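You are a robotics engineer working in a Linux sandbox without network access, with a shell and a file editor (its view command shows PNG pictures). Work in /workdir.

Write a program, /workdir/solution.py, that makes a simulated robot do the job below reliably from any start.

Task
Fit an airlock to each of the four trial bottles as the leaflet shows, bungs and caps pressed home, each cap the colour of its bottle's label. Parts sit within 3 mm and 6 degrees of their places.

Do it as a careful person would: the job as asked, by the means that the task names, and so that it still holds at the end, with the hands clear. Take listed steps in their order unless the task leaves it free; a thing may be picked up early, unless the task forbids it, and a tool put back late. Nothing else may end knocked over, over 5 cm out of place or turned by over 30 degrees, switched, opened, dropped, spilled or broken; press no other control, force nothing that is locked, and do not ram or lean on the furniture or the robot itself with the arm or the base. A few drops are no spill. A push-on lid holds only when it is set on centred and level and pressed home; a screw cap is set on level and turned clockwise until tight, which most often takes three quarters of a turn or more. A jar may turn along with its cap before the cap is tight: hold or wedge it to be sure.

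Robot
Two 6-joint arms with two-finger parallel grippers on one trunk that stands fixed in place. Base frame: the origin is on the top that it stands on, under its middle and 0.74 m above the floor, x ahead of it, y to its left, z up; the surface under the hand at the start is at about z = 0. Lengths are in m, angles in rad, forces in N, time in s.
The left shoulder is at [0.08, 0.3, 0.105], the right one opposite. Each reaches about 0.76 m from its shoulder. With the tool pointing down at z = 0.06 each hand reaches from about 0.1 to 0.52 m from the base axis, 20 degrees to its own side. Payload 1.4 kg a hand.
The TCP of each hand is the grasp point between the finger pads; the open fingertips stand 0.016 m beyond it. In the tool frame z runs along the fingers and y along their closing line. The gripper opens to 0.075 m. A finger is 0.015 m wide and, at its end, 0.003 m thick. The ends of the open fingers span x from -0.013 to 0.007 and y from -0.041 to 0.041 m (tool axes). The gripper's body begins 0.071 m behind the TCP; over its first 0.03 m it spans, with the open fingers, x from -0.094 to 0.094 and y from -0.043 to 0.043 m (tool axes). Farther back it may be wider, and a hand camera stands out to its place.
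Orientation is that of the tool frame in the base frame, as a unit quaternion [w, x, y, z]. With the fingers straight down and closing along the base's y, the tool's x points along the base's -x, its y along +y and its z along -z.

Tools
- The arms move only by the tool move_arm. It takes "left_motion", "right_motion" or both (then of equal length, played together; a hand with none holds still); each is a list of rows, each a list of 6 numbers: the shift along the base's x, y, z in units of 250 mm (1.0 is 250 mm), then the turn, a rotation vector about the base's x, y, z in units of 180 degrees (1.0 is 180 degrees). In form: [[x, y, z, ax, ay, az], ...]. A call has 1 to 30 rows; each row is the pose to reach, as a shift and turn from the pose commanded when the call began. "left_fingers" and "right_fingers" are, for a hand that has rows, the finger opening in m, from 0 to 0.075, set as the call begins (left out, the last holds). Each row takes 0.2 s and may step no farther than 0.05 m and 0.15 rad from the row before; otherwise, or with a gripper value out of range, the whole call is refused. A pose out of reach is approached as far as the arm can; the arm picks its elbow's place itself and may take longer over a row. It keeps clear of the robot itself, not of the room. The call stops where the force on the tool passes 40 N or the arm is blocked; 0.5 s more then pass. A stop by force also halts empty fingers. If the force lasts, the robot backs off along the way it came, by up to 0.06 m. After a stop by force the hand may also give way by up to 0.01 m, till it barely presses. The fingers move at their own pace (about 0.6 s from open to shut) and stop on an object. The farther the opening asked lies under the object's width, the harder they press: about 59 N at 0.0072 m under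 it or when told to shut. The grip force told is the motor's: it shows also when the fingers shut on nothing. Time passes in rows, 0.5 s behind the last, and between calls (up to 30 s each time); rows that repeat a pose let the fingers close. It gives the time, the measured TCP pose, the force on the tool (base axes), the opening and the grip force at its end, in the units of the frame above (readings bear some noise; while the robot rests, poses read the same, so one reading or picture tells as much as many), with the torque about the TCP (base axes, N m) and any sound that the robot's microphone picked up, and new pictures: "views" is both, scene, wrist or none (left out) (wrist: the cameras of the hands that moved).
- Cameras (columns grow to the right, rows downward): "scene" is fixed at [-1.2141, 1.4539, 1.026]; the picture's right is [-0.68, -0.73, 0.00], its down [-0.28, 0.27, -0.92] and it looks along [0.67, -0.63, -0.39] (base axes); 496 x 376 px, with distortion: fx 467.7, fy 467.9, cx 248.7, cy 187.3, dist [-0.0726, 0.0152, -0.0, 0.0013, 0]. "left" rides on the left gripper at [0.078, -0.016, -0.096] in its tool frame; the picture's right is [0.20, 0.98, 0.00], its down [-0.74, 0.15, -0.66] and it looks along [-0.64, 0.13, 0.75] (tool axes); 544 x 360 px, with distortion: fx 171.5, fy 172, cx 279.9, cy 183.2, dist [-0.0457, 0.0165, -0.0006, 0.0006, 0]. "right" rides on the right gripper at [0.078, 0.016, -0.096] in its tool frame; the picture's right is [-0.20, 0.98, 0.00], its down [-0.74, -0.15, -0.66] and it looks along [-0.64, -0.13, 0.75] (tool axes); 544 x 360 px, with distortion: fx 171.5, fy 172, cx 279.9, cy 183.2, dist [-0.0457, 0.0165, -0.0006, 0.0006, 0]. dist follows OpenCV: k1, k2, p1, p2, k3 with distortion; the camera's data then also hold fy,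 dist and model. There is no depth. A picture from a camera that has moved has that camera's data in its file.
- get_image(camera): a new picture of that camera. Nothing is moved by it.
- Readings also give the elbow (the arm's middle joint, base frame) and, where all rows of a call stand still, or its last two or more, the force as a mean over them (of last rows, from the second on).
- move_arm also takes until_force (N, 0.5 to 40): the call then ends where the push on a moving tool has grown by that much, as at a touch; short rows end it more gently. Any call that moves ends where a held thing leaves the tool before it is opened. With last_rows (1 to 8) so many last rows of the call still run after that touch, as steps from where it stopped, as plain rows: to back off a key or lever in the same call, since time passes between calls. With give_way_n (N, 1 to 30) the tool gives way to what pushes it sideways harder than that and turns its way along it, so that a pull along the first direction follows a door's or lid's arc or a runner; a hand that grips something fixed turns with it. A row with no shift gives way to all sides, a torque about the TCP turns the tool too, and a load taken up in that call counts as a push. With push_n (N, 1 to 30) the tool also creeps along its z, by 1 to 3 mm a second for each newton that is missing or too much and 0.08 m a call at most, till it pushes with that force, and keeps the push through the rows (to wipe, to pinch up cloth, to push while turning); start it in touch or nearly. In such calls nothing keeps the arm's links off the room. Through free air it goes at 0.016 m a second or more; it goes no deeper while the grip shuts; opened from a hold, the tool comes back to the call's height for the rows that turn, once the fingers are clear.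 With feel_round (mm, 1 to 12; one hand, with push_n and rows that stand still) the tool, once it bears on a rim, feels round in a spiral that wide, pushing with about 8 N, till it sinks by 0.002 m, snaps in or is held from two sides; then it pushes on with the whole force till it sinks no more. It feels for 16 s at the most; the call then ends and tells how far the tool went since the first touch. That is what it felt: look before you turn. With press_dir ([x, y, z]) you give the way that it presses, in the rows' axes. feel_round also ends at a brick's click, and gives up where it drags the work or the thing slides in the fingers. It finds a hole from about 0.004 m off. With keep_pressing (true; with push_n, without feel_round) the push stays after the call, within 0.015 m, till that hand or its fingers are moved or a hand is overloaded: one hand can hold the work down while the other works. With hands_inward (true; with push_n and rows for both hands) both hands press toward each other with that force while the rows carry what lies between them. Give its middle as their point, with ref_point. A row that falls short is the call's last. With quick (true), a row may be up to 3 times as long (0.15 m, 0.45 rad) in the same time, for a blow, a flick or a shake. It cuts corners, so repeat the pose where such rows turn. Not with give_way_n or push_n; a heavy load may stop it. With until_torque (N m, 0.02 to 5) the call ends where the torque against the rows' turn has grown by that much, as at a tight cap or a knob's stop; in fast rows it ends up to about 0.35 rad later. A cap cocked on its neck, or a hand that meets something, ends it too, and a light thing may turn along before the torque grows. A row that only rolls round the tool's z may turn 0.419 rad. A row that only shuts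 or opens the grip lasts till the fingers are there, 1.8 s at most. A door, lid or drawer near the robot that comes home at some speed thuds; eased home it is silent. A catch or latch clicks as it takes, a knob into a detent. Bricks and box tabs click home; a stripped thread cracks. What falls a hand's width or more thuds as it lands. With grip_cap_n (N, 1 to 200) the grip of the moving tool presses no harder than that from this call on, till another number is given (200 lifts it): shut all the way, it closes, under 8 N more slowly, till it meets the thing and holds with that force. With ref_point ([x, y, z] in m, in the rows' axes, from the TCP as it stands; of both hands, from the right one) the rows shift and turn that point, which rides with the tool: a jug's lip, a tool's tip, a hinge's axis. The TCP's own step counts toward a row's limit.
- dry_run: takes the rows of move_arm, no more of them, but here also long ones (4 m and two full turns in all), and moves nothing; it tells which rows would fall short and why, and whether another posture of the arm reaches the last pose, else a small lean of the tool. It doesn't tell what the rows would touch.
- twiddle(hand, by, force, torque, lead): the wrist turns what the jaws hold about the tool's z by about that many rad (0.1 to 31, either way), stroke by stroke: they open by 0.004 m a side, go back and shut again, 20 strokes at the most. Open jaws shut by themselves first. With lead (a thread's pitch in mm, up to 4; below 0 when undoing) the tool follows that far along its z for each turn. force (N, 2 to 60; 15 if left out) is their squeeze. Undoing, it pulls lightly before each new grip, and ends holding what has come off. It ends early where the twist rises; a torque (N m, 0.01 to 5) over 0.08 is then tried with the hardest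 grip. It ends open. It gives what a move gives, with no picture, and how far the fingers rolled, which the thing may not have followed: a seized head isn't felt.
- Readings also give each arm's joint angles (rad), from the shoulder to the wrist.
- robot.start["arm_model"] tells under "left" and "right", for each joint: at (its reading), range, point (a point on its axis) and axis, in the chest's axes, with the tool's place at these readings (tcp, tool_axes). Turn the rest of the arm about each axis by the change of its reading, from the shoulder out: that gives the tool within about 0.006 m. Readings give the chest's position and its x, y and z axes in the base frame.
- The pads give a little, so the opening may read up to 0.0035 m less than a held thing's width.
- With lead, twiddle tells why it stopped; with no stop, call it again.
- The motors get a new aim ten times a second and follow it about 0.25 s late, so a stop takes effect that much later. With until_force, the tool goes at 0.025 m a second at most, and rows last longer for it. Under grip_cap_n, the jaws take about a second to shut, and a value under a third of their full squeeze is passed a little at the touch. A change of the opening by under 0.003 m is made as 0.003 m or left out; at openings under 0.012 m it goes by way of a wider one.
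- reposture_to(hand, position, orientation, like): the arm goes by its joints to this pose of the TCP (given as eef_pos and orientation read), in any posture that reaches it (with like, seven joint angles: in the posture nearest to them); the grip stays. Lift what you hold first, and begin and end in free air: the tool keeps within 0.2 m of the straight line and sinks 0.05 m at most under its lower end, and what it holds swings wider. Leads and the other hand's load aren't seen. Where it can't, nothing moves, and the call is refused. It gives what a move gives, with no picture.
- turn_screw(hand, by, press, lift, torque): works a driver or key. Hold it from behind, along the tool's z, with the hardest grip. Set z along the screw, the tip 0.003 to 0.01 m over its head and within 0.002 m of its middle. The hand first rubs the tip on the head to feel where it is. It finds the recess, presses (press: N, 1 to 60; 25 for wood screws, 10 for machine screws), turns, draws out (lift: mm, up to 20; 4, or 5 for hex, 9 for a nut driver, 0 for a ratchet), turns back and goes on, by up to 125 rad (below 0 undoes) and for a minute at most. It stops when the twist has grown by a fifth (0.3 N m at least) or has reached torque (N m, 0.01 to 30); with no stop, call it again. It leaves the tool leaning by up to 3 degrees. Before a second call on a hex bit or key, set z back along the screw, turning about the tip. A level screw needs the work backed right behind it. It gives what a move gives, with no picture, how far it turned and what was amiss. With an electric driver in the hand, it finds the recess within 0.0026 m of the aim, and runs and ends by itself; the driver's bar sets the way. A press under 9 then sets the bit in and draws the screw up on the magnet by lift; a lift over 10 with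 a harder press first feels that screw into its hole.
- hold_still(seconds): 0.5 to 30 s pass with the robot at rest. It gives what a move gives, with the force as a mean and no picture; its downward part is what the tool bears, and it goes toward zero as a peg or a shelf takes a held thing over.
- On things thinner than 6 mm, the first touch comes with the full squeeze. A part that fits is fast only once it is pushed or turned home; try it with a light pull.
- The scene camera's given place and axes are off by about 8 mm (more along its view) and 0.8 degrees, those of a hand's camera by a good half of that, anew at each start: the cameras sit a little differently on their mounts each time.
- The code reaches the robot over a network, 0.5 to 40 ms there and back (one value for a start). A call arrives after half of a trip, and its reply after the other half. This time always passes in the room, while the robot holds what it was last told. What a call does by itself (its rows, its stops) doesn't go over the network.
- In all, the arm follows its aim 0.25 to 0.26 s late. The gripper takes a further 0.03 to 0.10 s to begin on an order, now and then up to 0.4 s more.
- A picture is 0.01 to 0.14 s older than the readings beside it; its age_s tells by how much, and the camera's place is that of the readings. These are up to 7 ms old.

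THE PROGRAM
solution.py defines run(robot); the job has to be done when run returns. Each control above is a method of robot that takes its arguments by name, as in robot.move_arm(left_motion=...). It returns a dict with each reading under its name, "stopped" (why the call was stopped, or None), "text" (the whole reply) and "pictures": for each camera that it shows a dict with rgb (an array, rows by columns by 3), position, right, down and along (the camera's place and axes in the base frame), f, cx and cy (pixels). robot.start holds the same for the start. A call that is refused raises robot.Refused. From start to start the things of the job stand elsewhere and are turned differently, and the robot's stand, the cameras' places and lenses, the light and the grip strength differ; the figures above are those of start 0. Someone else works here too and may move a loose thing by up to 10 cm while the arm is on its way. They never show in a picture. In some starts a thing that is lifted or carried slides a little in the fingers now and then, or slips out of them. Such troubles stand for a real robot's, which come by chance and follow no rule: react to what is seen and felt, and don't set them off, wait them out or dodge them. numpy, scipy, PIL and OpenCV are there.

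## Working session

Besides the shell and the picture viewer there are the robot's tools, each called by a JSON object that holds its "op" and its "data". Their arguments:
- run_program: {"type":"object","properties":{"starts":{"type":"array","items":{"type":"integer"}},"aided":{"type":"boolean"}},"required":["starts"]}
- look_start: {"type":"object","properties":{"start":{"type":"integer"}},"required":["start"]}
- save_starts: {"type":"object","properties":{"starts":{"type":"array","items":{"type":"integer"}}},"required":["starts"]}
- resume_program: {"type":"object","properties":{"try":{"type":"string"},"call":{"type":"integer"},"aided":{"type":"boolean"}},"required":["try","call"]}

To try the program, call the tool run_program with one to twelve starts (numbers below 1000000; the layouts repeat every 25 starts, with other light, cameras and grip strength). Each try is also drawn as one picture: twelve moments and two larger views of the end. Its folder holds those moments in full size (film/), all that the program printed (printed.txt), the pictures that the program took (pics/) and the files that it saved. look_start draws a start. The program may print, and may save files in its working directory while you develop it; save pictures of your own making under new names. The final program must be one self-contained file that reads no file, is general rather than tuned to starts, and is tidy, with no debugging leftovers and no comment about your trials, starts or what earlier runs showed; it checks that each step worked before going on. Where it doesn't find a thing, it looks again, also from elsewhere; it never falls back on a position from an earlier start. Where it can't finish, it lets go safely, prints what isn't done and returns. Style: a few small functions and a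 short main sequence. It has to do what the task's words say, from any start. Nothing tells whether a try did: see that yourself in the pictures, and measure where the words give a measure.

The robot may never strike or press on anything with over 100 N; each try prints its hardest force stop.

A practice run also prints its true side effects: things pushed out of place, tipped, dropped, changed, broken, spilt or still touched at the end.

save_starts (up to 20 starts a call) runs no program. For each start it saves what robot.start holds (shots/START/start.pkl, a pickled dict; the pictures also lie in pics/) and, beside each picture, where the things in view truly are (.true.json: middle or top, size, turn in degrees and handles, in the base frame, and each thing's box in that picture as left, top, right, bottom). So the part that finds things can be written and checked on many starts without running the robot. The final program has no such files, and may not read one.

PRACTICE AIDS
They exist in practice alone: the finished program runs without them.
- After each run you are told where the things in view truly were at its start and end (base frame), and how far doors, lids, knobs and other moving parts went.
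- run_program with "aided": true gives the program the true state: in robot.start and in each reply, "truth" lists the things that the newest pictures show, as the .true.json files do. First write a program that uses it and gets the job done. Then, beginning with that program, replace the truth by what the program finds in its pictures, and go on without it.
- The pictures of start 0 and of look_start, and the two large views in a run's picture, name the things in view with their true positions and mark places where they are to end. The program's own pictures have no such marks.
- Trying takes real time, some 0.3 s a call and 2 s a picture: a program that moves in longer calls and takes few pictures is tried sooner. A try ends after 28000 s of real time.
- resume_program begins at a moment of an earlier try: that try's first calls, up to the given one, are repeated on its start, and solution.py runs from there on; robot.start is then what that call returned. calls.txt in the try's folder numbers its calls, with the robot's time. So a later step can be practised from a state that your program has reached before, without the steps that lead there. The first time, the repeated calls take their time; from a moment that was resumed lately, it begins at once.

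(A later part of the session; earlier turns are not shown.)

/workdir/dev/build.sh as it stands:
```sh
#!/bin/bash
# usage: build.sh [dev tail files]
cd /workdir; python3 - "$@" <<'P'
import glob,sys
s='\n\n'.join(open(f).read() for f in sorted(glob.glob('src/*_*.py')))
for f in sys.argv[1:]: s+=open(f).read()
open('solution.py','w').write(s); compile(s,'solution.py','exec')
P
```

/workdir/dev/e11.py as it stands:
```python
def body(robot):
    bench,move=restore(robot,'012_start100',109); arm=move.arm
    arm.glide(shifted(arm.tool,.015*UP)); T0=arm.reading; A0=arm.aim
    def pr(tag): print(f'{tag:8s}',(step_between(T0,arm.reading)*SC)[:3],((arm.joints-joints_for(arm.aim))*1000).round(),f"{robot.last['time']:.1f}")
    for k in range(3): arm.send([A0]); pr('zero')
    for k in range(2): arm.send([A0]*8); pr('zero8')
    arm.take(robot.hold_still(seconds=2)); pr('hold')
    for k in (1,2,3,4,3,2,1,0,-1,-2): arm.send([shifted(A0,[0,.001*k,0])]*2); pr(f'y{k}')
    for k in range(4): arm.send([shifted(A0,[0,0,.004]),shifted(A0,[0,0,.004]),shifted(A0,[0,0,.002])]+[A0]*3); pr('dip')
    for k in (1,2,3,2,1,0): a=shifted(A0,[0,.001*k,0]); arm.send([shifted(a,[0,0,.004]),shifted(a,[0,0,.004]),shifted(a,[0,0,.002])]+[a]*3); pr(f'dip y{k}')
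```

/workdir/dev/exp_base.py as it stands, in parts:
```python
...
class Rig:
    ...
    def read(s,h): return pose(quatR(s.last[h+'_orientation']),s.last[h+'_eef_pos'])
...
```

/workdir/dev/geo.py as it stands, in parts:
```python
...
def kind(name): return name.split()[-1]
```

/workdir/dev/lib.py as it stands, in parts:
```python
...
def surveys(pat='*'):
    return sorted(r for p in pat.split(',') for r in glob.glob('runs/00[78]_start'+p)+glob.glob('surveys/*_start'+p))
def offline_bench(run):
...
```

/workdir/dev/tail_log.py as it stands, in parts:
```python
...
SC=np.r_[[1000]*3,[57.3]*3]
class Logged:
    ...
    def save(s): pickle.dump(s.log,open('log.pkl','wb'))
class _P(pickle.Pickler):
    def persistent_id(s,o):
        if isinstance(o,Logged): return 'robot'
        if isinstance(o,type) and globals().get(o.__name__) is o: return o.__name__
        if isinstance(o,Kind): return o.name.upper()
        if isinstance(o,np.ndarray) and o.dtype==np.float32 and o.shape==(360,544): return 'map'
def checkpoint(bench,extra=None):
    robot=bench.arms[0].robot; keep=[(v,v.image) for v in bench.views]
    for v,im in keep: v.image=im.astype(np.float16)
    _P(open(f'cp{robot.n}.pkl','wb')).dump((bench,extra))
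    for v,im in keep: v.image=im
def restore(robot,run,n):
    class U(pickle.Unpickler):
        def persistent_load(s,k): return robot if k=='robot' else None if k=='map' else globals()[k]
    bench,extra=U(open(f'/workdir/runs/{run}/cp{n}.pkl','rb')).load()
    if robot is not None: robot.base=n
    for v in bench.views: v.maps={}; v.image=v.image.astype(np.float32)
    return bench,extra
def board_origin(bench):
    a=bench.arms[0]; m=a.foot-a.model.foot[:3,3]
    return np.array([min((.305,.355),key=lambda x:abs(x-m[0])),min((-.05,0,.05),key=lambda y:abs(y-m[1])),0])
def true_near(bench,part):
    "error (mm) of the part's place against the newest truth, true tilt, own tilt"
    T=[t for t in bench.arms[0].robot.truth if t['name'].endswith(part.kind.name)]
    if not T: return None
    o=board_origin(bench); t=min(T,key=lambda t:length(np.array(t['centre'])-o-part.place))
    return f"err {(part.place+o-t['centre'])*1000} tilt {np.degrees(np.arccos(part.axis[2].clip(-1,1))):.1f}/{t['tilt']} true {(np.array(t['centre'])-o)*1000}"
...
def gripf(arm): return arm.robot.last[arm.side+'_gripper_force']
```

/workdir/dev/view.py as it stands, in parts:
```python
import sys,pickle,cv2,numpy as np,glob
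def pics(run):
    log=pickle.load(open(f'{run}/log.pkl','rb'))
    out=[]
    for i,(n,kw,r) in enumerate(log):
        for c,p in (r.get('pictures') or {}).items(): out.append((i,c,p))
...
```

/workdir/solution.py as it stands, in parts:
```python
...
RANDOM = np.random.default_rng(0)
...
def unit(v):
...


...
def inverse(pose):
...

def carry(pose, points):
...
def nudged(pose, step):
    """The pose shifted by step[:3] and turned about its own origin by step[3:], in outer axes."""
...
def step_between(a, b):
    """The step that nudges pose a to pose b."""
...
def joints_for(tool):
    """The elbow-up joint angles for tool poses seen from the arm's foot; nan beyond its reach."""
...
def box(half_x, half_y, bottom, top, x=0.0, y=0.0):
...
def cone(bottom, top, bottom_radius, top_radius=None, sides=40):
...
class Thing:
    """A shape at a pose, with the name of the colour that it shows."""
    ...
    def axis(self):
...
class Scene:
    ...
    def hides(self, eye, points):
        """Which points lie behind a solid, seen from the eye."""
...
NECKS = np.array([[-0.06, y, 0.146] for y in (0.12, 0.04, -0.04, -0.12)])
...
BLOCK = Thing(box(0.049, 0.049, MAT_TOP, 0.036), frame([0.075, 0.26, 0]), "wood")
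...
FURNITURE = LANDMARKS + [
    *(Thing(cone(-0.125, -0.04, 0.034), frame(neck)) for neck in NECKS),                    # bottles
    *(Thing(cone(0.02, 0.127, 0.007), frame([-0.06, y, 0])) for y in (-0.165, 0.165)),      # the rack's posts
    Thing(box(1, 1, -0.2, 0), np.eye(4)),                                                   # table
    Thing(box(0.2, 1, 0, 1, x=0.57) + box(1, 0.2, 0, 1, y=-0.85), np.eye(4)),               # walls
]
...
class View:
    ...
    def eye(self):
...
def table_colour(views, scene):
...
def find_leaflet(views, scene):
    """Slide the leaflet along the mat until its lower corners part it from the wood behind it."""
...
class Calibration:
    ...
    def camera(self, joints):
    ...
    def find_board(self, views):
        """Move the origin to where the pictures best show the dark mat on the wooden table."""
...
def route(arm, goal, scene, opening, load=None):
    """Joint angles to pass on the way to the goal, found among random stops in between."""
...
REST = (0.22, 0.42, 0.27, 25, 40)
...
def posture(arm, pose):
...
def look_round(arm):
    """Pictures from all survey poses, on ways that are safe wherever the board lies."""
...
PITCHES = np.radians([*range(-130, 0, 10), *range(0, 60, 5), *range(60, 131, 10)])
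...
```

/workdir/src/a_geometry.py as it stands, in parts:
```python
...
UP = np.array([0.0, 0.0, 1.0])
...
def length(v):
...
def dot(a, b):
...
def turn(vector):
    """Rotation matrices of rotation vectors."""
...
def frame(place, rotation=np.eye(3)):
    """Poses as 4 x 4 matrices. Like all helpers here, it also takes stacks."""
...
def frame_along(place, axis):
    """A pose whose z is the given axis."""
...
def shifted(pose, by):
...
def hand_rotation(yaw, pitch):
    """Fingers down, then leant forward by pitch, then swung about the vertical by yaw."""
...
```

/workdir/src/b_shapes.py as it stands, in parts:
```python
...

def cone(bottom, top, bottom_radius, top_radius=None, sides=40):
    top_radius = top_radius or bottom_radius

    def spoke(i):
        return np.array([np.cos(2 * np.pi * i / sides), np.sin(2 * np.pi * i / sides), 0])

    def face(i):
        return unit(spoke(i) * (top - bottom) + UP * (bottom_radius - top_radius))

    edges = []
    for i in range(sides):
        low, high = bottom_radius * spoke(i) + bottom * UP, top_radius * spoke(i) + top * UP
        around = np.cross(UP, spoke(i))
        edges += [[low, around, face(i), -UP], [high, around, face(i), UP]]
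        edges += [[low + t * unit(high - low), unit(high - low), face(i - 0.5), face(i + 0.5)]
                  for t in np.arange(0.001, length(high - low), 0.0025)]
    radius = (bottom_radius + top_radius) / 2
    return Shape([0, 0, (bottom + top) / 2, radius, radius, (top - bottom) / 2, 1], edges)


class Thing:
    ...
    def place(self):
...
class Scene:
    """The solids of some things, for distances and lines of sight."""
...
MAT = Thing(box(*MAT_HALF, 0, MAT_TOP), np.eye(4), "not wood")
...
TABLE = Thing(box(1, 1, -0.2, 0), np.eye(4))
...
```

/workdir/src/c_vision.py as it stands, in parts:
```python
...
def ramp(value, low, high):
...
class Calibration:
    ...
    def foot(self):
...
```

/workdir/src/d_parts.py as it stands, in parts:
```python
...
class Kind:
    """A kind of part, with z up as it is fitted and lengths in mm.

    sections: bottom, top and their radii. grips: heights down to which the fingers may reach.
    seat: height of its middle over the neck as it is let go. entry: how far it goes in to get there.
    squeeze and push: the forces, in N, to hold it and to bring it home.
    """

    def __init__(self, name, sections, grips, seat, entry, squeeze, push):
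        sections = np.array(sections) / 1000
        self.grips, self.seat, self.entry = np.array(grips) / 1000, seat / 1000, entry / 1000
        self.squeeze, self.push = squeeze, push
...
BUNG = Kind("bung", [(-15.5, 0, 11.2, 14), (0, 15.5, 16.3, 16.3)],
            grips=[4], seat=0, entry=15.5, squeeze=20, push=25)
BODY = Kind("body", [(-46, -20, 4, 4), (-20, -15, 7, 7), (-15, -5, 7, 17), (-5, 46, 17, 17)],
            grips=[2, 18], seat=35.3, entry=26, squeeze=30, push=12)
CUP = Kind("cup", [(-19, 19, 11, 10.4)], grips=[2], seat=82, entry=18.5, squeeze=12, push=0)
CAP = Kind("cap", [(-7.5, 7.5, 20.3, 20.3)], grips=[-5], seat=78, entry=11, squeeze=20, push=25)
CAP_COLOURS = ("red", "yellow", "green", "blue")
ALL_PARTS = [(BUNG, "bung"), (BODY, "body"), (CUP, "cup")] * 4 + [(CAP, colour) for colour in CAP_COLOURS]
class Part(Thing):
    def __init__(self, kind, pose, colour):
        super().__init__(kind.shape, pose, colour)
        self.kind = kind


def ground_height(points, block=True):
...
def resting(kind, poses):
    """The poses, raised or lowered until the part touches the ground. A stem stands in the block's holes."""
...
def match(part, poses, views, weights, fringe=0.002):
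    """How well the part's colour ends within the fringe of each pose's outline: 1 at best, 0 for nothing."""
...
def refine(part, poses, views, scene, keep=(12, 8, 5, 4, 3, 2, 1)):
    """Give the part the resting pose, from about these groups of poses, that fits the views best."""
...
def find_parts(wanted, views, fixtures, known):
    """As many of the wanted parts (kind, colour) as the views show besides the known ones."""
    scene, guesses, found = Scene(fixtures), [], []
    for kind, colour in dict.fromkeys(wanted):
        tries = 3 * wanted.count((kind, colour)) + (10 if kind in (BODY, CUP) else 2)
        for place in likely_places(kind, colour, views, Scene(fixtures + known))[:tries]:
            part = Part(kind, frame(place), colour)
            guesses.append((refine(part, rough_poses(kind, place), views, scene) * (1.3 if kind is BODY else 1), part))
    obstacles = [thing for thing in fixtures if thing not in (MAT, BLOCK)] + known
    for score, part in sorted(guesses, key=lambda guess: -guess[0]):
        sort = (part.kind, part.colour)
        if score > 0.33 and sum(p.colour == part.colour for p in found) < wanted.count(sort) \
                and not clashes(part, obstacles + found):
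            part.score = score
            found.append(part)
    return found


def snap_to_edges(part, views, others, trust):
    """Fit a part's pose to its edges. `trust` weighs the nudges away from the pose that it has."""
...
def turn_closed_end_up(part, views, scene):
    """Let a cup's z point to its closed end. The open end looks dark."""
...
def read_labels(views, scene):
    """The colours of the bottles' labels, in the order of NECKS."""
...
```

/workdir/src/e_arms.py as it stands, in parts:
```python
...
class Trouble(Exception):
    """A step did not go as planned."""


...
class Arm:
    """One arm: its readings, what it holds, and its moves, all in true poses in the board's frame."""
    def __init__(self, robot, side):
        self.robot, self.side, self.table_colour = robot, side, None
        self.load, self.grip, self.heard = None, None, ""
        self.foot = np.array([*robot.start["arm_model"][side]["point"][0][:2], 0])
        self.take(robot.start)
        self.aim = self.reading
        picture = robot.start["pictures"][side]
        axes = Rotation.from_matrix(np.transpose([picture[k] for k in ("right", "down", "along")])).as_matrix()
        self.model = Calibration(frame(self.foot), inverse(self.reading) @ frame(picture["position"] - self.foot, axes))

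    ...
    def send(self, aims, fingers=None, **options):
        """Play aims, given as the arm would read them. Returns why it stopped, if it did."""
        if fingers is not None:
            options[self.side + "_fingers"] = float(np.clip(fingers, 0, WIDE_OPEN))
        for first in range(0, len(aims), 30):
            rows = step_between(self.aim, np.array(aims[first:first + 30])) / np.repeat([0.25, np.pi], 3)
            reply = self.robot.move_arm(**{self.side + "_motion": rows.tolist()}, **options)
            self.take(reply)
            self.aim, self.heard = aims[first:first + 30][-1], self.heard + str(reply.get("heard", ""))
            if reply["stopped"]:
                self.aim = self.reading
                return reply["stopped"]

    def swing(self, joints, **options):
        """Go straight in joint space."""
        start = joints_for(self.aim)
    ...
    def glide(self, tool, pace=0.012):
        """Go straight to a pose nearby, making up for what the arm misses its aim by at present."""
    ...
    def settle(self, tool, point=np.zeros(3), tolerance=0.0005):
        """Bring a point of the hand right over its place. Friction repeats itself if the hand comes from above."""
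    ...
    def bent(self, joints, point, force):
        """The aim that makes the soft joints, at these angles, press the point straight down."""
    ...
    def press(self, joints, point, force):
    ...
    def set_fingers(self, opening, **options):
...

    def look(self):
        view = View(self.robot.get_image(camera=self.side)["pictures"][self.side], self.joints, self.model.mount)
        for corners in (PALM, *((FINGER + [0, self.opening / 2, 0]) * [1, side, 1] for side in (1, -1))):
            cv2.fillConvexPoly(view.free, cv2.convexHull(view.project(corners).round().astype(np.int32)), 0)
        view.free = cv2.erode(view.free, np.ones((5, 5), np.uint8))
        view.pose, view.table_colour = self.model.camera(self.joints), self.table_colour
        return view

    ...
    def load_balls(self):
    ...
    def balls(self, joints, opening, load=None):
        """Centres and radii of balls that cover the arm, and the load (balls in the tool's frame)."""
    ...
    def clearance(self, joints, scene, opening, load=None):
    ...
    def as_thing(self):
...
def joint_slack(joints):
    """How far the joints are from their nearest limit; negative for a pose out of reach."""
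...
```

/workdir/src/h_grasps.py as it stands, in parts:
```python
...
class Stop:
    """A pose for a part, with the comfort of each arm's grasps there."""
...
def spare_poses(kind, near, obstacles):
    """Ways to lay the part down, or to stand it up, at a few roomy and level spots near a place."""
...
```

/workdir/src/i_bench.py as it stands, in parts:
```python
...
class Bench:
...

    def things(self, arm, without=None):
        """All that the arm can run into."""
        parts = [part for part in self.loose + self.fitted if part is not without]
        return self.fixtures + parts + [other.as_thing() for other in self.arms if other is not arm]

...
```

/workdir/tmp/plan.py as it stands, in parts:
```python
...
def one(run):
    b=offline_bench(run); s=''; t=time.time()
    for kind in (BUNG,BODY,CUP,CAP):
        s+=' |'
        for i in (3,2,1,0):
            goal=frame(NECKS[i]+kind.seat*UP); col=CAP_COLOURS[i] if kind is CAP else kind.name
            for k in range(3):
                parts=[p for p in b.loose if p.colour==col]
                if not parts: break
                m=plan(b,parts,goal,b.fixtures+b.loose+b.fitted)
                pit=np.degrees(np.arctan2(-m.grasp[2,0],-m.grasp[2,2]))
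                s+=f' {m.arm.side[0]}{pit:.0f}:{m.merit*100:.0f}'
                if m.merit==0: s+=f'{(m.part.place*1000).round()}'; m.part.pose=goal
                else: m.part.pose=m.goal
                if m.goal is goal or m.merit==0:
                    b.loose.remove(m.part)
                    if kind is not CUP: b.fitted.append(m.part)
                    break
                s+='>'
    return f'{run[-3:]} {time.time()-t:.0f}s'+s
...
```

```bash
cd /workdir; cat > tmp/why.py <<'P'
import sys; sys.path.insert(0,'dev')
from lib import *
for run,xy in ((109,(18,440)),(106,(142,319)),(114,(37,333)),(105,(-14,287)),(104,(182,-261))):
    b=offline_bench(surveys(str(run))[0]); p=min(b.loose,key=lambda p:length(p.place[:2]*1000-xy))
    print(run,p.colour,p.place*1000,p.axis,'foot',b.arms[0].model.foot[:3,3]*1000,'leaf',b.fixtures[-1].place*1000)
    pit=np.degrees(np.meshgrid(PITCHES,p.kind.grips,[0,1])[0].ravel()).round()
    for name,obs in (('all',b.fixtures+[q for q in b.loose if q is not p]),('fix',b.fixtures),('table',[MAT,TABLE])):
        st=Stop(b,p.kind,p.pose,obs); e=st.ease.max((0,2)); print('  ',name,{int(k):round(float(e[pit==k].max()),2) for k in np.unique(pit) if e[pit==k].max()>0})
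    obs=b.fixtures+[q for q in b.loose if q is not p]; sp=spare_poses(p.kind,p.place,obs)
    E=np.array([Stop(b,p.kind,q,obs).ease.max((0,2)) for q in sp]).max(0); print('   spare',np.unique((sp[:,:3,3]*20).round()*50,axis=0).tolist(),{int(k):round(float(E[pit==k].max()),2) for k in np.unique(pit) if E[pit==k].max()>0 and abs(k)>95})
P
python3 tmp/why.py
```

```text
109 bung [ 17.88 439.97  15.5 ] [ 0.  0. -1.] foot [-285.1   248.93   -7.29] leaf [178.   0.   0.]
   all {-140: 0.97}
   fix {-140: 0.98}
   table {-140: 0.98}
   spare [[-200.0, 450.0, 0.0], [-50.0, 450.0, 0.0], [50.0, 450.0, 0.0]] {-130: 0.42, -120: 0.98, -110: 0.99, -100: 0.99, 100: 0.99, 110: 0.99, 120: 0.99, 130: 0.99, 140: 0.26}
106 body [142.23 318.88  26.  ] [-0.86  0.5   0.  ] foot [-313.66  245.54   -2.39] leaf [178.  -5.   0.]
   all {}
   fix {}
   table {-100: 0.14, -90: 0.7, -80: 0.99, -70: 0.99, -60: 0.99, -50: 0.99, -40: 0.68}
   spare [[-250.0, 450.0, 0.0], [100.0, 0.0, 50.0], [100.0, 100.0, 50.0]] {-130: 0.49, -120: 0.98, -110: 0.99, -100: 0.99, 100: 0.99, 110: 0.99, 120: 0.99, 130: 0.99, 140: 0.59}
114 body [ 36.78 332.61  26.  ] [0.99 0.13 0.  ] foot [-293.61  248.74   -2.82] leaf [178.   0.   0.]
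   all {}
   fix {}
   table {80: 0.21, 90: 0.99, 100: 0.99, 110: 0.99, 120: 0.99, 130: 0.99, 140: 0.46}
   spare [[-250.0, 50.0, 0.0], [-200.0, 450.0, 0.0], [100.0, 100.0, 50.0]] {-130: 0.49, -120: 0.98, -110: 0.99, -100: 0.99, 100: 0.99, 110: 0.99, 120: 0.99, 130: 0.99, 140: 0.46}
105 bung [-14.36 286.56  24.5 ] [0. 0. 1.] foot [-301.25  345.41   -0.72] leaf [178.   0.   0.]
   all {}
   fix {-50: 0.01, -40: 0.98, -30: 0.99, -20: 0.99, -10: 0.99, 0: 0.99, 5: 0.99, 10: 1.0, 15: 1.0, 20: 1.0, 25: 1.0, 30: 1.0, 35: 1.0, 40: 1.0, 45: 1.0, 50: 1.0, 55: 0.76}
   table {-50: 0.01, -40: 0.99, -30: 1.0, -20: 1.0, -10: 1.0, 0: 1.0, 5: 1.0, 10: 1.0, 15: 1.0, 20: 1.0, 25: 1.0, 30: 1.0, 35: 1.0, 40: 1.0, 45: 1.0, 50: 1.0, 55: 0.76}
   spare [[-150.0, 450.0, 0.0], [50.0, 100.0, 0.0], [50.0, 100.0, 50.0], [50.0, 450.0, 0.0]] {-130: 0.42, -120: 0.98, -110: 0.99, -100: 0.99, 100: 0.99, 110: 0.99, 120: 0.99, 130: 0.99, 140: 0.34}
104 cup [ 181.97 -261.28   10.69] [-0.99  0.1  -0.02] foot [-291.28  351.4    -3.96] leaf [178.   0.   0.]
   all {-60: 0.06}
   fix {-60: 0.06}
   table {-80: 0.58, -70: 0.28, -60: 0.06}
   spare [[100.0, -450.0, 0.0], [100.0, -250.0, 0.0], [100.0, -250.0, 50.0], [100.0, -150.0, 0.0], [100.0, -150.0, 50.0]] {-120: 0.54, -110: 0.63, -100: 0.77, 100: 0.79, 110: 0.48, 120: 0.25, 130: 0.11}
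```

```bash
cd /workdir; cat > src/h_grasps.py <<'P'
# ---------------------------------------------------------------------------- choosing grasps

YAWS = np.radians(np.arange(-180, 180, 10))
PITCHES = np.radians([*range(-140, -60, 10), *range(-60, 60, 5), *range(60, 141, 10)])
LIFT, ROOM = 0.04, 0.006
FINGERTIP = np.array([[0.007, 0, 0.013], [-0.006, 0, 0.013]])


def grasps(kind):
    """Tool poses in the part's frame, by grip, hold and yaw about its axis, and how good each hold is."""
    pitch, depth = (a.ravel() for a in np.meshgrid(PITCHES, [0.003, 0.007, 0.01]))
    pinch = np.c_[np.full_like(depth, -0.001), 0 * depth, depth]
    down = np.c_[np.sin(pitch), 0 * pitch, np.cos(pitch)]
    height = kind.grips[:, :1] + dot(FINGERTIP[:, None] - pinch, down).max(0)
    poses = frame(height[..., None, None] * UP, hand_rotation(YAWS, pitch[:, None])) @ frame(-pinch)[:, None]
    liking = (1 - (depth / 0.014) ** 3) * (1 - 0.2 * np.abs(np.abs(pitch) - 0.5))
    return poses, liking * 0.85 ** np.arange(len(kind.grips))[:, None]


def comfort(arm, tools, radius, scene, force=0):
    """From 0 to 1: how far the arm is from its limits and from other things, at each pose and above it."""
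    joints = arm.model.joints(shifted(tools[..., None, :, :], np.linspace(0, LIFT, 3)[:, None] * UP))
    ease = ramp(joint_slack(joints).min(-1), 0.03, 0.2) * ramp(np.abs(tools[..., 2, 1]), 0.8, 0)
    able = ease > 0
    if able.any():
        pressing = arm.bent(joints[able, 0], tools[able, :3, 3], force)
        centres, radii = arm.balls(joints[able], 2 * (radius + ROOM))
        gaps = scene.gaps(centres, radii)
        room = ramp((gaps / np.clip(0.5 * radii, 0.002, 0.012)).min((1, 2)), 0.2, 1.2) * (0.7 + 10 * gaps.mean((1, 2)))
        ease[able] *= room * ramp(joint_slack(pressing), -0.15, 0.05)
    return ease


class Stop:
    """A pose for a part, with the comfort of each arm's grasps there."""

    def __init__(self, bench, part, pose, force=0):
        self.part, self.pose, (self.grasps, self.liking) = part, pose, grasps(part.kind)
        scene = Scene(bench.things(without=part))
        self.ease = np.array([[comfort(arm, tools, radius, scene, force)
                               for tools, radius in zip(pose @ self.grasps, part.kind.grips[:, 1])]
                              for arm in bench.arms])


class Move:
    """The best way for either arm to bring a part from one stop to another."""

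    def __init__(self, bench, start, end):
        merits = np.sqrt(start.ease.max(-1) * end.ease.max(-1)) * start.liking
        side, grip, hold = np.unravel_index(merits.argmax(), merits.shape)
        self.merit, self.arm, self.part, self.goal = merits.max(), bench.arms[side], start.part, end.pose
        self.grasp = start.grasps[grip, hold, start.ease[side, grip, hold].argmax()]
        self.radius = start.part.kind.grips[grip, 1]


def best_of(moves):
    return max(moves, key=lambda move: move.merit)


def spare_poses(bench, part):
    """Ways to lay the part down, or to stand it up, at a few roomy and level spots near it."""
    spots = np.mgrid[-0.25:0.13:0.015, -0.48:0.46:0.015, 0:1].reshape(3, -1).T
    spots[:, 2], level = ground_height(spots), turn(YAWS[::4, None] * UP)[:, 0]
    spots = spots[np.ptp(ground_height(spots[:, None] + (part.kind.half_length + 0.015) * level), axis=1) == 0]
    scene, chosen = Scene([thing for thing in bench.things(without=part) if thing not in (MAT, TABLE)]), []
    merit = 2 * scene.gaps(spots, part.kind.half_length + 0.02) + scene.gaps(spots + 0.09 * UP, 0.06)
    merit -= 0.05 * length(spots - part.place)
    for _ in range(3):
        chosen.append(spots[merit.argmax()])
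        merit[length(spots - chosen[-1]) < 0.1] = -1
    axes = np.vstack([level] * (part.kind is not CAP) + [UP] * (part.kind is not BODY))
    return resting(part.kind, frame_along(np.array(chosen)[:, None], axes).reshape(-1, 4, 4))


def detour(bench, part, end=None):
    """The best move to a spare pose, such that the part can go on from there to the end."""
    start, moves = Stop(bench, part, part.pose), []
    for stop in (Stop(bench, part, pose) for pose in spare_poses(bench, part)):
        moves.append(Move(bench, start, stop))
        moves[-1].merit *= 0.05 + 0.7 * (Move(bench, stop, end).merit if end else 0)
    return best_of(moves)


def plan(bench, parts, goal):
    """Move one of the parts to the goal; failing that, to where it is easier to take, or clear its neighbour."""
    end = Stop(bench, parts[0], goal, parts[0].kind.push)
    move = best_of(Move(bench, Stop(bench, part, part.pose), end) for part in parts)
    if move.merit < 0.35:
        move = best_of([move] + [detour(bench, part, end) for part in parts])
    if move.merit < 0.02:
        near = [part for part in bench.loose if 0 < length(part.place - move.part.place) < 0.07]
        move = best_of([move] + [detour(bench, part) for part in near])
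    if not move.merit:
        raise Trouble("neither hand can get at the part")
    return move
P
python3 - <<'P'
p='/workdir/src/d_parts.py'; s=open(p).read()
s=s.replace('grips=[4],','grips=[(4, 16.3), (-8, 16.3)],').replace('grips=[2, 18],','grips=[(2, 17), (18, 17), (30, 17), (-40, 4)],').replace('sides=40','sides=40').replace('CUP = Kind("cup", [(-19, 19, 11, 10.4)], grips=[2],','CUP = Kind("cup", [(-19, 19, 11, 10.4)],\n           grips=[(2, 10.6), (-12, 11)],').replace('CAP = Kind("cap", [(-7.5, 7.5, 20.3, 20.3)], grips=[-5],','CAP = Kind("cap", [(-7.5, 7.5, 20.3, 20.3)],\n           grips=[(-5, 20.3)],')
s=s.replace('grips: heights down to which the fingers may reach.','grips: heights down to which the fingers reach, with the radii there.')
open(p,'w').write(s)
p='/workdir/src/i_bench.py'; s=open(p).read()
s=s.replace('''    def things(self, arm, without=None):
        """All that the arm can run into."""''','''    def things(self, arm=None, without=None):
        """All that stands on the table; with an arm, its fellow too."""''').replace('if other is not arm]','if arm and other is not arm]')
open(p,'w').write(s)
p='/workdir/tmp/plan.py'; s=open(p).read()
s=s.replace('''m=plan(b,parts,goal,b.fixtures+b.loose+b.fitted)''','''try: m=plan(b,parts,goal)
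                except Trouble: s+=f' NONE{(parts[0].place*1000).round()}'; b.loose.remove(parts[0]); break''').replace("{m.arm.side[0]}{pit:.0f}:","{m.arm.side[0]}{pit:.0f}{'' if m.part.kind is kind else m.part.kind.name}{'s'*(m.radius<.005)}:").replace('range(3)','range(4)')
open(p,'w').write(s)
P
python3 tmp/plan.py '*'
```

```text
multiprocessing.pool.RemoteTraceback: 
"""
Traceback (most recent call last):
  File "/workdir/tmp/plan.py", line 17, in one
    s+=f' {m.arm.side[0]}{pit:.0f}{'' if m.part.kind is kind else m.part.kind.name}{'s'*(m.radius<.005)}:{m.merit*100:.0f}'
                                                                                    ~~~^^~~~~~~~~~~~~~~
TypeError: can't multiply sequence by non-int of type 'numpy.bool'
"""

The above exception was the direct cause of the following exception:

Traceback (most recent call last):
  File "/workdir/tmp/plan.py", line 27, in <module>
    for s in Pool(2).imap(one,surveys(sys.argv[1])): print(s,flush=True)
             ~~~~~~~~~~~~^^^^^^^^^^^^^^^^^^^^^^^^^^
TypeError: can't multiply sequence by non-int of type 'numpy.bool'
```

```bash
cd /workdir; sed -i "s/{'s'\*(m.radius<.005)}/{'s'*int(m.radius<.005)}/" tmp/plan.py; python3 tmp/plan.py '*'
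```

```text
100 11s | l35:96 l30:98 l30:97 l-110:14> l-45:92 | l40:95 l-60:86 l80:81 l90:65 | r35:96 r35:96 r40:94 r45:92 | r35:95 r35:95 r35:94 r45:91
101 8s | l30:98 l30:98 l30:98 l30:97 | l30:98 l-45:92 l100:47 | r35:96 r40:94 r90:67 r-80:39> r55:78 | r35:95 r35:95 r40:93 l40:94
103 6s | l30:98 l30:98 l30:97 l45:87 | l30:98 l-50:90 l90:63 l-55:38 | r35:96 r40:94 r45:93 r90:67 | r35:95 r45:91 r40:93 r50:72
105 7s | r30:98 l30:98 l90:76 l40:39 | l45:93 l-55:87 l35:64 l-80:53 | r40:94 r35:96 r35:96 r40:94 | r35:95 r35:95 r35:94 r40:93
102 10s | l30:98 l30:98 l-30:97 l-30:98 | l40:95 l-60:84 l-55:89 l120:34> l-60:87 | r35:96 r35:96 r40:94 r70:81 | r35:95 r35:95 r35:95 r45:91
104 6s | l40:94 l30:98 l35:93 l-35:87 | r-50:91 l70:83 l100:62 l-80:35 | r40:94 r35:96 r40:94 r-55:51 | r35:95 r35:94 r35:90 r40:93
106 11s | l30:98 l30:98 l60:79 l80:63 | l60:87 l80:78 l-50:46 l-110:13> l55:89 | r35:96 r35:96 r40:94 l40:94 | r30:97 r35:95 r40:93 r30:68> l40:93
107 9s | l30:98 l30:98 l30:97 l100:35> l-45:92 | l30:98 l-45:87 l90:77 l-80:35 | r40:94 l35:96 l35:96 l45:92 | r35:95 r35:95 r40:93 l30:96
108 17s | l30:98 l30:98 l30:98 l30:98 | l35:97 l-60:84 l120:44> l-60:87 l-120:40> l-55:89 | r35:96 l35:96 l35:95 l45:92 | r35:95 r35:95 r40:93 r50:78
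109 12s | l30:98 l30:98 l30:98 l-130:16> l-60:86 | l-45:93 l-45:92 l80:81 l110:44> l50:90 | r35:96 l35:96 l35:96 l-60:48 | r35:95 r35:95 r40:93 r50:70
110 8s | l40:94 l30:98 l-60:86 l110:46> l60:87 | r30:98 l35:97 l90:74 r-70:36 | r35:96 r35:96 r35:96 r40:94 | r35:95 r35:95 r35:95 r40:93
111 7s | l30:97 l50:87 l90:37 l100:37> l70:83 | l80:80 l70:84 l100:74 l90:58 | r35:96 r35:95 r60:76 r80:58 | r35:95 r35:95 r35:95 r40:93
112 8s | l35:96 l30:98 l30:97 l-30:80 | r35:97 l30:98 l-45:78 l70:63 | r40:94 r35:96 r35:96 r40:94 | r35:95 r35:95 r35:93 r35:95
113 6s | l30:98 l-30:97 l35:96 l70:82 | l-45:91 l55:89 l-60:84 l70:79 | r35:96 l35:96 l35:96 l50:91 | r35:95 r35:95 r40:93 l35:69
114 12s | l30:98 l30:98 l30:98 l-35:94 | l35:97 l80:73 r-60:53 l100s:30> l55:89 | r35:96 r40:94 r55:77 r-110:35> r60:76 | r35:95 r35:95 r40:93 r50:59
115 13s | r30:98 l30:98 l30:97 l45:87 | l40:95 l30:98 l100:36 l-100:40> l-50:91 | r35:96 r35:96 r40:94 r-110:34> r70:73 | r35:95 r35:95 r35:95 r45:91
```

```bash
cd /workdir
cat > src/i_bench.py <<'P'
# ---------------------------------------------------------------------------- the bench

SEARCH_PLACES = [np.array([x, y, 0.02]) for x in (-0.19, 0.08) for y in (-0.42, -0.26, -0.09, 0.09, 0.26, 0.42)]


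class Bench:
    """What is known of the arms, the furniture and the parts."""

    def __init__(self, robot):
        self.arms = [Arm(robot, "left"), Arm(robot, "right")]
        self.fixtures, self.loose, self.fitted, self.not_there = list(FURNITURE), [], [], []

    def survey(self):
        """Calibrate both arms and find the parts. Returns the colours of the labels."""
        views = [view for arm in self.arms for view in self.take_bearings(arm)]
        self.fixtures.append(find_leaflet(views, Scene(FURNITURE)))
        for _ in range(2):
            self.find_missing(views)
        return read_labels(views, Scene(FURNITURE))[0]

    def take_bearings(self, arm):
        views, scene = look_round(arm), Scene(FURNITURE)
        arm.model.find_board(views)
        arm.model.fit(views, scene, [28, 22, 16, 12, 9, 6, 4, 3, 2, 2])
        arm.table_colour = table_colour(views, scene)
        for view in views:
            view.table_colour = arm.table_colour
        foot = arm.model.foot[:3, 3] * [1, 1, 0]
        self.fixtures.append(Thing(cone(0, 0.15, 0.055) + box(0.045, 0.105, 0, 0.025), frame(foot)))
        self.fixtures.append(Thing(cone(0, 0.9, 0.04), frame(foot - arm.foot)))
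        return views

    def other(self, arm):
        return self.arms[arm is self.arms[0]]

    def things(self, arm=None, without=None):
        """All that stands on the table and, if an arm is given, the other arm."""
        parts = [part for part in self.loose + self.fitted if part is not without]
        return self.fixtures + parts + ([self.other(arm).as_thing()] if arm else [])

    def missing(self):
        wanted = list(ALL_PARTS)
        for part in self.loose + self.fitted + [arm.load for arm in self.arms if arm.load]:
            wanted.remove((part.kind, part.colour))
        return wanted

    def find_missing(self, views):
        found = find_parts(self.missing(), views, self.fixtures, self.loose + self.fitted + self.not_there)
        for part in found:
            part.sure = part.kind is not CUP or turn_closed_end_up(part, views, Scene(self.things())) > 0.6
        self.loose += found

    def search(self, near):
        """Look over the table, from a place outward, until no part is missing."""
        views = []
        for place in [near] + sorted(SEARCH_PLACES, key=lambda place: length(place - near)):
            if not self.missing():
                return
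            views += self.look_at(place, UP, 0.22)
            if len(views) > 1:
                self.find_missing(views)
        self.not_there = []

    def go(self, arm, joints):
        """Bring the arm to these joint angles, after the other arm has made way if it must."""
        other, load = self.other(arm), arm.load_balls()
        line = np.linspace(arm.joints, joints, 12)[1:]
        if arm.clearance(line, Scene([other.as_thing()]), arm.opening, load).min() < 0.025 and not other.load:
            self.travel(other, posture(other, REST))
        self.travel(arm, joints)

    def travel(self, arm, joints):
        if np.abs(joints - arm.joints).max() > 0.02:
            for stop in route(arm, joints, Scene(self.things(arm)), arm.opening, arm.load_balls()):
                arm.swing(stop)

    def back_off(self, arm):
        """Draw the hand out straight: upward with a load, else on the line that gets it clear soonest."""
        tool, share = arm.tool, np.linspace(0, 1, 5)[:, None]
        ways = np.vstack([UP] if arm.load else [share * UP - (1 - share) * tool[:3, 2], tool[:3, 0], tool[:3, 0] + UP])
        lines = shifted(tool, unit(ways)[:, None] * np.arange(0.005, 0.08, 0.005)[:, None])
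        joints = arm.model.joints(lines)
        room = arm.clearance(np.nan_to_num(joints), Scene(self.things(arm)), arm.opening, arm.load_balls())
        room = np.where(joint_slack(joints) > 0.02, room.clip(None, 0.014), -0.02)
        best = np.argmax(room.sum(1) + 10 * room[:, :8].min(1))
        arm.glide(lines[best, room[best].argmax()])

    def look(self, arm):
        view = arm.look()
        held = [part for each in self.arms for part in each.held()]
        arm.model.fit([view], Scene(self.things(arm) + held), [4, 3, 2, 2])
        return view

    def viewpoint(self, arm, place, axis, distance):
        """A merit and joint angles for a clear view of a place, slanting down and about along the axis."""
        ways, rolls = unit(RANDOM.normal(0, 1, (8000, 3)) + UP), RANDOM.uniform(-np.pi, np.pi, (8000, 1))
        cameras = frame_along(place + ways * distance * RANDOM.uniform(0.9, 1.7, (8000, 1)), -ways)
        cameras[:, :3, :3] @= turn(rolls * UP) @ turn([-0.45, 0, 0])
        joints = np.vstack([arm.joints, arm.model.joints(cameras @ inverse(arm.model.mount))])
        joints = joints[joint_slack(joints) > 0.12]
        cameras = arm.model.camera(joints)
        sight, travel = cameras[:, :3, 3] - place, length(joints - arm.joints)
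        merit = (ramp(dot(unit(sight), cameras[:, :3, :3] @ [0, 0.435, -0.9]), 0.85, 0.93)
                 * ramp(np.abs(unit(sight) @ axis), 0.1, 0.75) * ramp(np.abs(unit(sight)[:, 2] - 0.6), 0.6, 0.15)
                 * ramp(np.abs(length(sight) - distance), 0.35, 0.02) * ramp(travel, 12, 0))
        best, other = np.argsort(-merit)[:400], self.other(arm).as_thing()
        scene = Scene(self.things(arm) + [Thing(other.shape, frame(-LIFT * UP))])
        merit = merit[best] * ramp(arm.clearance(joints[best], scene, arm.opening), 0.02, 0.03)
        merit *= ~Scene(self.things(arm)).hides(place, cameras[best, :3, 3])
        return merit.max(), joints[best[merit.argmax()]]

    def look_at(self, place, axis, distance):
        """A picture of a place by the empty hand that sees it best, if one can."""
        for arm in sorted(self.arms, key=lambda arm: length(arm.model.foot[:3, 3] - place)):
            merit, joints = self.viewpoint(arm, place, axis, distance)
            if merit > 0.05 and not arm.load:
                self.travel(arm, joints)
                return [self.look(arm)]
        return []
P
cat > src/j_skills.py <<'P'
# ---------------------------------------------------------------------------- taking and putting down

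SLIDE = np.array([0.004, 0.0008, 0.004, 0.02, 0.15, 0.02])      # how a part may lie off in the fingers
FEELERS = np.array([[0, 0, 0], [0, 0, 0], [2, 0, 0], [-2, 0, 0], [0, 2, 0], [0, -2, 0]]) / 1000


def without_spin(old, new):
    """The new pose of a round part, turned about its axis to lie nearest to the old one."""
    return nudged(old, np.r_[new[:3, 3] - old[:3, 3], np.cross(old[:3, 2], new[:3, 2])])


def look_closely(bench, part, views):
    """Measure a loose part anew. Returns whether it lies where it was thought to."""
    old, slides = part.pose, RANDOM.normal(0, 1, (6, 100, 6)) * [0.005, 0.005, 0, 0, 0, 0.15]
    score = refine(part, nudged(old, slides), views, Scene(bench.things(without=part)))
    if score < 0.25:
        bench.loose.remove(part)
        bench.not_there.append(part)
        raise Trouble(f"the {part.kind.name} is not where it was seen", part.place)
    part.pose = without_spin(old, part.pose)
    return length(part.place - old[:3, 3]) < 0.005 and part.axis @ old[:3, 2] > 0.985


def find_closed_end(bench, cup):
    views = bench.look_at(cup.place + 0.015 * UP, cup.axis, 0.15)
    if views:
        look_closely(bench, cup, views)
        turn_closed_end_up(cup, views, Scene(bench.things(without=cup)))
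    cup.sure = True


def take(bench, move):
    """Pick the part up. Returns False, with nothing touched, if a close look calls for a new plan."""
    arm, part = move.arm, move.part
    if not part.sure:
        return find_closed_end(bench, part)
    arm.set_fingers(2 * (move.radius + ROOM))
    bench.go(arm, arm.model.joints(shifted(part.pose @ move.grasp, LIFT * UP)))
    if not look_closely(bench, part, [bench.look(arm)]):
        return False
    tool = part.pose @ move.grasp
    arm.glide(shifted(tool, 0.004 * UP))
    if arm.tool[2, 3] > tool[2, 3] + 0.012:
        bench.loose.remove(part)
        raise Trouble("the fingers came down on something", part.place)
    arm.settle(tool, tolerance=0.001)
    bench.loose.remove(part)
    arm.grab(part, move.radius)
    arm.glide(shifted(arm.tool, LIFT * UP))
    return True


def easiest(bench, arm, goals, force=0):
    """Of these goals for the held part, each turned any way about its axis, the easiest to reach."""
    goals = (goals[..., None, :, :] @ frame(np.zeros(3), turn(YAWS[:, None] * UP))).reshape(-1, 4, 4)
    ease = comfort(arm, goals @ inverse(arm.grip), arm.radius, Scene(bench.things()), force)
    if not ease.any():
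        raise Trouble(f"the {arm.load.kind.name} lies badly in the fingers")
    return goals[ease.argmax()]


def let_go(bench, arm, pose, parts):
    arm.set_fingers(2 * arm.radius + 1.5 * ROOM)
    arm.load.pose = pose
    parts.append(arm.load)
    arm.load = None
    bench.back_off(arm)


def set_down(bench, arm, goals):
    goal = easiest(bench, arm, goals)
    bench.go(arm, arm.tool_joints(shifted(goal, LIFT * UP)))
    find_in_hand(bench, arm, [bench.look(arm)])
    arm.glide(goal @ inverse(arm.grip), pace=0.008)
    let_go(bench, arm, goal, bench.loose)


# ---------------------------------------------------------------------------- fitting


def find_in_hand(bench, arm, views):
    """Measure how the part lies in the fingers. Returns how far its lower end was from where it was thought."""
    part, old, best = arm.load, arm.grip, np.zeros(6)
    for scale, fringe in ((1.5, 0.005), (0.7, 0.003), (0.3, 0.002)):
        slides = best + RANDOM.normal(0, scale, (400, 6)) * SLIDE * (np.arange(400) > 0)[:, None]
        scores = match(part, arm.tool @ nudged(old, slides), views, [1] * len(views), fringe)
        best = slides[np.argmax(scores - 0.01 * length(slides / SLIDE))]
    part.pose, axes = arm.tool @ nudged(old, best), np.kron(np.eye(2), arm.tool[:3, :3])
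    snap_to_edges(part, views, bench.things() + [arm.as_thing()], axes @ np.diag(SLIDE ** -2) @ axes.T)
    arm.grip = without_spin(old, inverse(arm.tool) @ part.pose)
    return length((arm.grip - old)[:3] @ [0, 0, -part.kind.half_length, 1])


def line_up(bench, arm, goal):
    """Hold the part straight over the goal, as both hands' cameras see it. Returns the goal as it is turned."""
    kind = arm.load.kind
    for _ in range(4):
        goal = easiest(bench, arm, goal, kind.push)
        bench.go(arm, arm.tool_joints(shifted(goal, (kind.entry + 0.018) * UP)))
        lower_end = arm.held()[0].place - kind.half_length * UP
        views = bench.look_at(lower_end, arm.tool[:3, 1], 0.15) + [bench.look(arm)]
        if find_in_hand(bench, arm, views) < 0.004:
            return goal
    raise Trouble(f"the {kind.name} does not lie still in the fingers")


def slide_in(arm, goal):
    """Lower the part to the goal. Returns False if it comes to stand on a rim instead."""
    kind = arm.load.kind
    arm.settle(shifted(goal, (kind.entry + 0.004) * UP) @ inverse(arm.grip), carry(arm.grip, -kind.half_length * UP[None])[0])
    for height in (max(kind.entry - 0.01, 0), 0):
        arm.glide(shifted(arm.tool, (goal[2, 3] + height - arm.held()[0].place[2]) * UP), pace=0.006)
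        if arm.held()[0].place[2] > goal[2, 3] + height + 0.005:
            return False
    return True


def press_home(arm):
    """Press ever harder until a push fit snaps. Returns whether the part is home."""
    kind, joints = arm.load.kind, joints_for(arm.aim)
    point = (arm.model.tool(joints) @ arm.grip)[:3, 3]
    for force in np.arange(8, 1.4 * kind.push, 4):
        if "snap" not in arm.heard:
            arm.press(joints, point, force)
    arm.press(joints, point, 0)
    return "snap" in arm.heard or kind in (BODY, CUP)


def insert(bench, arm, goal):
    for feeler in FEELERS:
        turned, arm.heard = line_up(bench, arm, goal), ""
        if slide_in(arm, shifted(turned, feeler)) and press_home(arm):
            return let_go(bench, arm, goal, bench.fitted)
        bench.back_off(arm)
    raise Trouble(f"the {arm.load.kind.name} does not go home")


def recover(bench, near):
    """Get both hands empty and clear, and look for what has gone astray."""
    for arm in bench.arms:
        if arm.load and not arm.holds():
            near = arm.held()[0].place * [1, 1, 0] + 0.02 * UP
            arm.set_fingers(2 * (arm.radius + ROOM))
            arm.load = None
        bench.back_off(arm)
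        if arm.load:
            set_down(bench, arm, spare_poses(bench, arm.held()[0]))
    bench.search(near)


def fit(bench, kind, colour, neck):
    """Fit one part at a neck, trying again after any trouble. Returns whether it is done."""
    goal, near = frame(neck + kind.seat * UP), None
    for _ in range(12):
        try:
            if near is not None:
                recover(bench, near)
            parts, near = [part for part in bench.loose if part.colour == colour], None
            if not parts:
                raise Trouble(f"no {kind.name} is in sight")
            move = plan(bench, parts, goal)
            if take(bench, move):
                if move.goal is goal:
                    insert(bench, move.arm, goal)
                    return True
                set_down(bench, move.arm, move.goal)
        except Trouble as trouble:
            print(trouble)
            near = trouble.place
    return False
P
cat > src/k_main.py <<'P'
# ---------------------------------------------------------------------------- the job


def run(robot):
    bench = Bench(robot)
    labels, undone = bench.survey(), {}
    bench.search(BLOCK.place + 0.05 * UP)
    for kind in (BUNG, BODY, CUP, CAP):
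        for neck, label in reversed(list(zip(NECKS, labels))):
            if label not in undone and not fit(bench, kind, label if kind is CAP else kind.name, neck):
                undone[label] = kind.name
    for arm in bench.arms:
        bench.travel(arm, posture(arm, REST))
    for label, name in undone.items():
        print(f"Not done: the {label} bottle's airlock, from its {name} on.")
P
python3 - <<'P'
p='/workdir/src/e_arms.py'; s=open(p).read()
s=s.replace('''    """A step did not go as planned."""
''','''    """A step did not go as planned, near this place."""

    def __init__(self, what, place=BLOCK.place):
        super().__init__(what)
        self.place = place * [1, 1, 0] + 0.045 * UP
''')
s=s.replace('self.load, self.grip, self.heard = None, None, ""','self.load, self.grip, self.radius, self.heard = None, None, 0, ""')
s=s.replace('''    def look(self):''','''    def grab(self, part, radius):
        """Close the fingers on a part where it has this radius."""
        self.load, self.grip, self.radius = part, inverse(self.tool) @ part.pose, radius
        self.grip[1, 3] = 0
        self.move([self.aim] * 7, fingers=0, grip_cap_n=part.kind.squeeze)
        if not self.holds():
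            raise Trouble(f"the fingers did not get the {part.kind.name}")

    def holds(self):
        return -0.009 < self.opening - 2 * self.radius < 0.004 and self.opening > 0.003

    def tool_joints(self, pose):
        """The joint angles that bring the held part to a pose."""
        return self.model.joints(pose @ inverse(self.grip))

    def look(self):''')
s=s.replace('''            if reply["stopped"]:
                self.aim = self.reading
                return reply["stopped"]
''','''            if reply["stopped"]:
                self.aim = self.reading
                return reply["stopped"]
            if self.load and fingers is None and not self.holds():
                return f"the {self.load.kind.name} has slipped"
''')
open(p,'w').write(s)
p='/workdir/src/d_parts.py'; s=open(p).read()
s=s.replace('''        self.kind = kind
''','''        self.kind, self.sure = kind, True
''').replace("            part.score = score\n","")
open(p,'w').write(s)
P
cat > dev/trace.py <<'P'


# ---- dev tracing (not part of the final program)
import traceback
def wrap(name,after=None,before=None,owner=None):
    f=getattr(owner,name) if owner else globals()[name]
    def g(*a,**k):
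        if before: before(*a,**k)
        r=f(*a,**k)
        if after: after(r,*a,**k)
        return r
    setattr(owner,name,g) if owner else globals().__setitem__(name,g)
LOG=[]; G={}
def note(*a):
    r=G['robot']; LOG.append(f"c{r.n} t{r.last['time']:.0f} "+' '.join(map(str,a)))
def tn(part): return true_near(G['bench'],part) or ''
wrap('__init__',lambda r,b,robot:G.update(bench=b),owner=Bench)
wrap('__init__',lambda r,t,what,*a:note('TROUBLE',what),owner=Trouble)
wrap('plan',lambda m,b,parts,goal:note('plan',m.arm.side,m.part.colour,m.part.place*1000,f'tilt {np.degrees(np.arccos(m.part.axis[2].clip(-1,1))):.0f} pitch {np.degrees(np.arctan2(-m.grasp[2,0],-m.grasp[2,2])):.0f} merit {m.merit:.2f}','goal' if m.goal is goal else f'DETOUR {m.goal[:3,3]*1000}'))
wrap('refine',lambda r,*a,**k:G.update(score=r))
wrap('look_closely',lambda r,b,p,v:note('  close',r,f"{G['score']:.2f}",tn(p)),lambda b,p,v:G.update(old=p.pose))
wrap('turn_closed_end_up',lambda r,p,*a:note('  end',f'{r:.2f}',p.place*1000,p.axis))
wrap('grab',lambda r,a,*_:note('  grab',f'w {a.opening*1000:.1f} g {gripf(a):.0f}'),owner=Arm)
wrap('viewpoint',lambda r,b,a,place,axis,d:note('  view',a.side,f'{r[0]:.2f}',(a.model.camera(r[1])[:3,3]-place)*1000,f'dq {length(r[1]-a.joints):.1f}') if not a.load else 0,owner=Bench)
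def _fih(r,b,a,v):
    note('  hand',len(v),f'{r*1000:.1f}',step_between(G['grip'],a.grip)*SC,tn(a.held()[0]))
    G.setdefault('hands',[]).append(dict(n=G['robot'].n,kind=a.load.kind.name,colour=a.load.colour,tool=a.tool,old=G['grip'],new=a.grip,side=a.side,opening=a.opening,views=[(x.pose,x.joints,x.table_colour) for x in v],truth=G['robot'].truth,origin=board_origin(b)))
wrap('find_in_hand',_fih,lambda b,a,v:G.update(grip=a.grip))
wrap('slide_in',lambda r,a,goal:note('  slide',r,(a.held()[0].place-goal[:3,3])*1000,'F',force(a)))
wrap('press',lambda r,a,j,p,f:G.setdefault('pr',[]).append(f"{f:.0f}:{a.held()[0].place[2]*1000:.0f}/{force(a)[2]:.0f}"),owner=Arm)
wrap('press_home',lambda r,a:note('  press',r,a.heard,*G.pop('pr',[])))
wrap('find_missing',lambda r,b,v:note('  missing',len(v),[c for k,c in b.missing()]),owner=Bench)
def _fit(r,b,kind,colour,neck):
    note('FIT',colour,r)
    if CHECKPOINTS: checkpoint(b,G['labels'])
wrap('fit',_fit)
def _sv(r,b):
    G['labels']=r; note('labels',r)
    if CHECKPOINTS: checkpoint(b,r)
wrap('survey',_sv,owner=Bench)
CHECKPOINTS=True; RESUME=None
_run=run
def run(robot):
    G['robot']=robot=Logged(robot); t0=time.process_time()
    try:
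        if RESUME:
            bench,labels=restore(robot,*RESUME); G.update(bench=bench,labels=labels); _fit0=fit; done=[len(bench.fitted)]
            def fit1(*a):
                done[0]-=1; return done[0]>=0 or _fit0(*a)
            bench.survey=lambda:labels
            globals().update(Bench=lambda r:bench,fit=fit1)
        _run(robot)
    except Exception: note(traceback.format_exc()[-900:]); print(LOG[-1])
    finally:
        open('trace.txt','w').write('\n'.join(LOG)); pickle.dump(G.get('hands'),open('hands.pkl','wb')); robot.save()
        print(f"calls {robot.n} time {robot.last['time']:.0f} cpu {time.process_time()-t0:.0f} fitted {len(G['bench'].fitted)}")
P
python3 - <<'P'
p='/workdir/dev/tail_log.py'; s=open(p).read()
a=s.index('def checkpoint'); b=s.index('def board_origin')
s=s[:a]+'''def checkpoint(bench,extra=None):
    robot=bench.arms[0].robot; state={k:v for k,v in bench.__dict__.items() if k!='survey'}
    _P(open(f'cp{robot.n}.pkl','wb')).dump((state,extra))
def restore(robot,run,n):
    class U(pickle.Unpickler):
        def persistent_load(s,k): return robot if k=='robot' else None if k=='map' else globals()[k]
    state,extra=U(open(f'/workdir/runs/{run}/cp{n}.pkl','rb')).load(); bench=Bench.__new__(Bench); bench.__dict__=state
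    if robot is not None: robot.base=n
    return bench,extra
'''+s[b:]
s=s.replace('''        if isinstance(o,Kind): return o.name.upper()
''','''        if isinstance(o,Kind): return o.name.upper()
        if isinstance(o,Thing):
            for k in ('MAT','TABLE','BLOCK','RACK'):
                if o is globals()[k]: return k
''')
open(p,'w').write(s)
P
dev/build.sh dev/tail_log.py dev/trace.py; wc -l solution.py; df -h /workdir | tail -1; du -sh runs
```

```text
1414 solution.py
/dev/vda        252G  3.1G   79G   4% /
1.2G	runs
```

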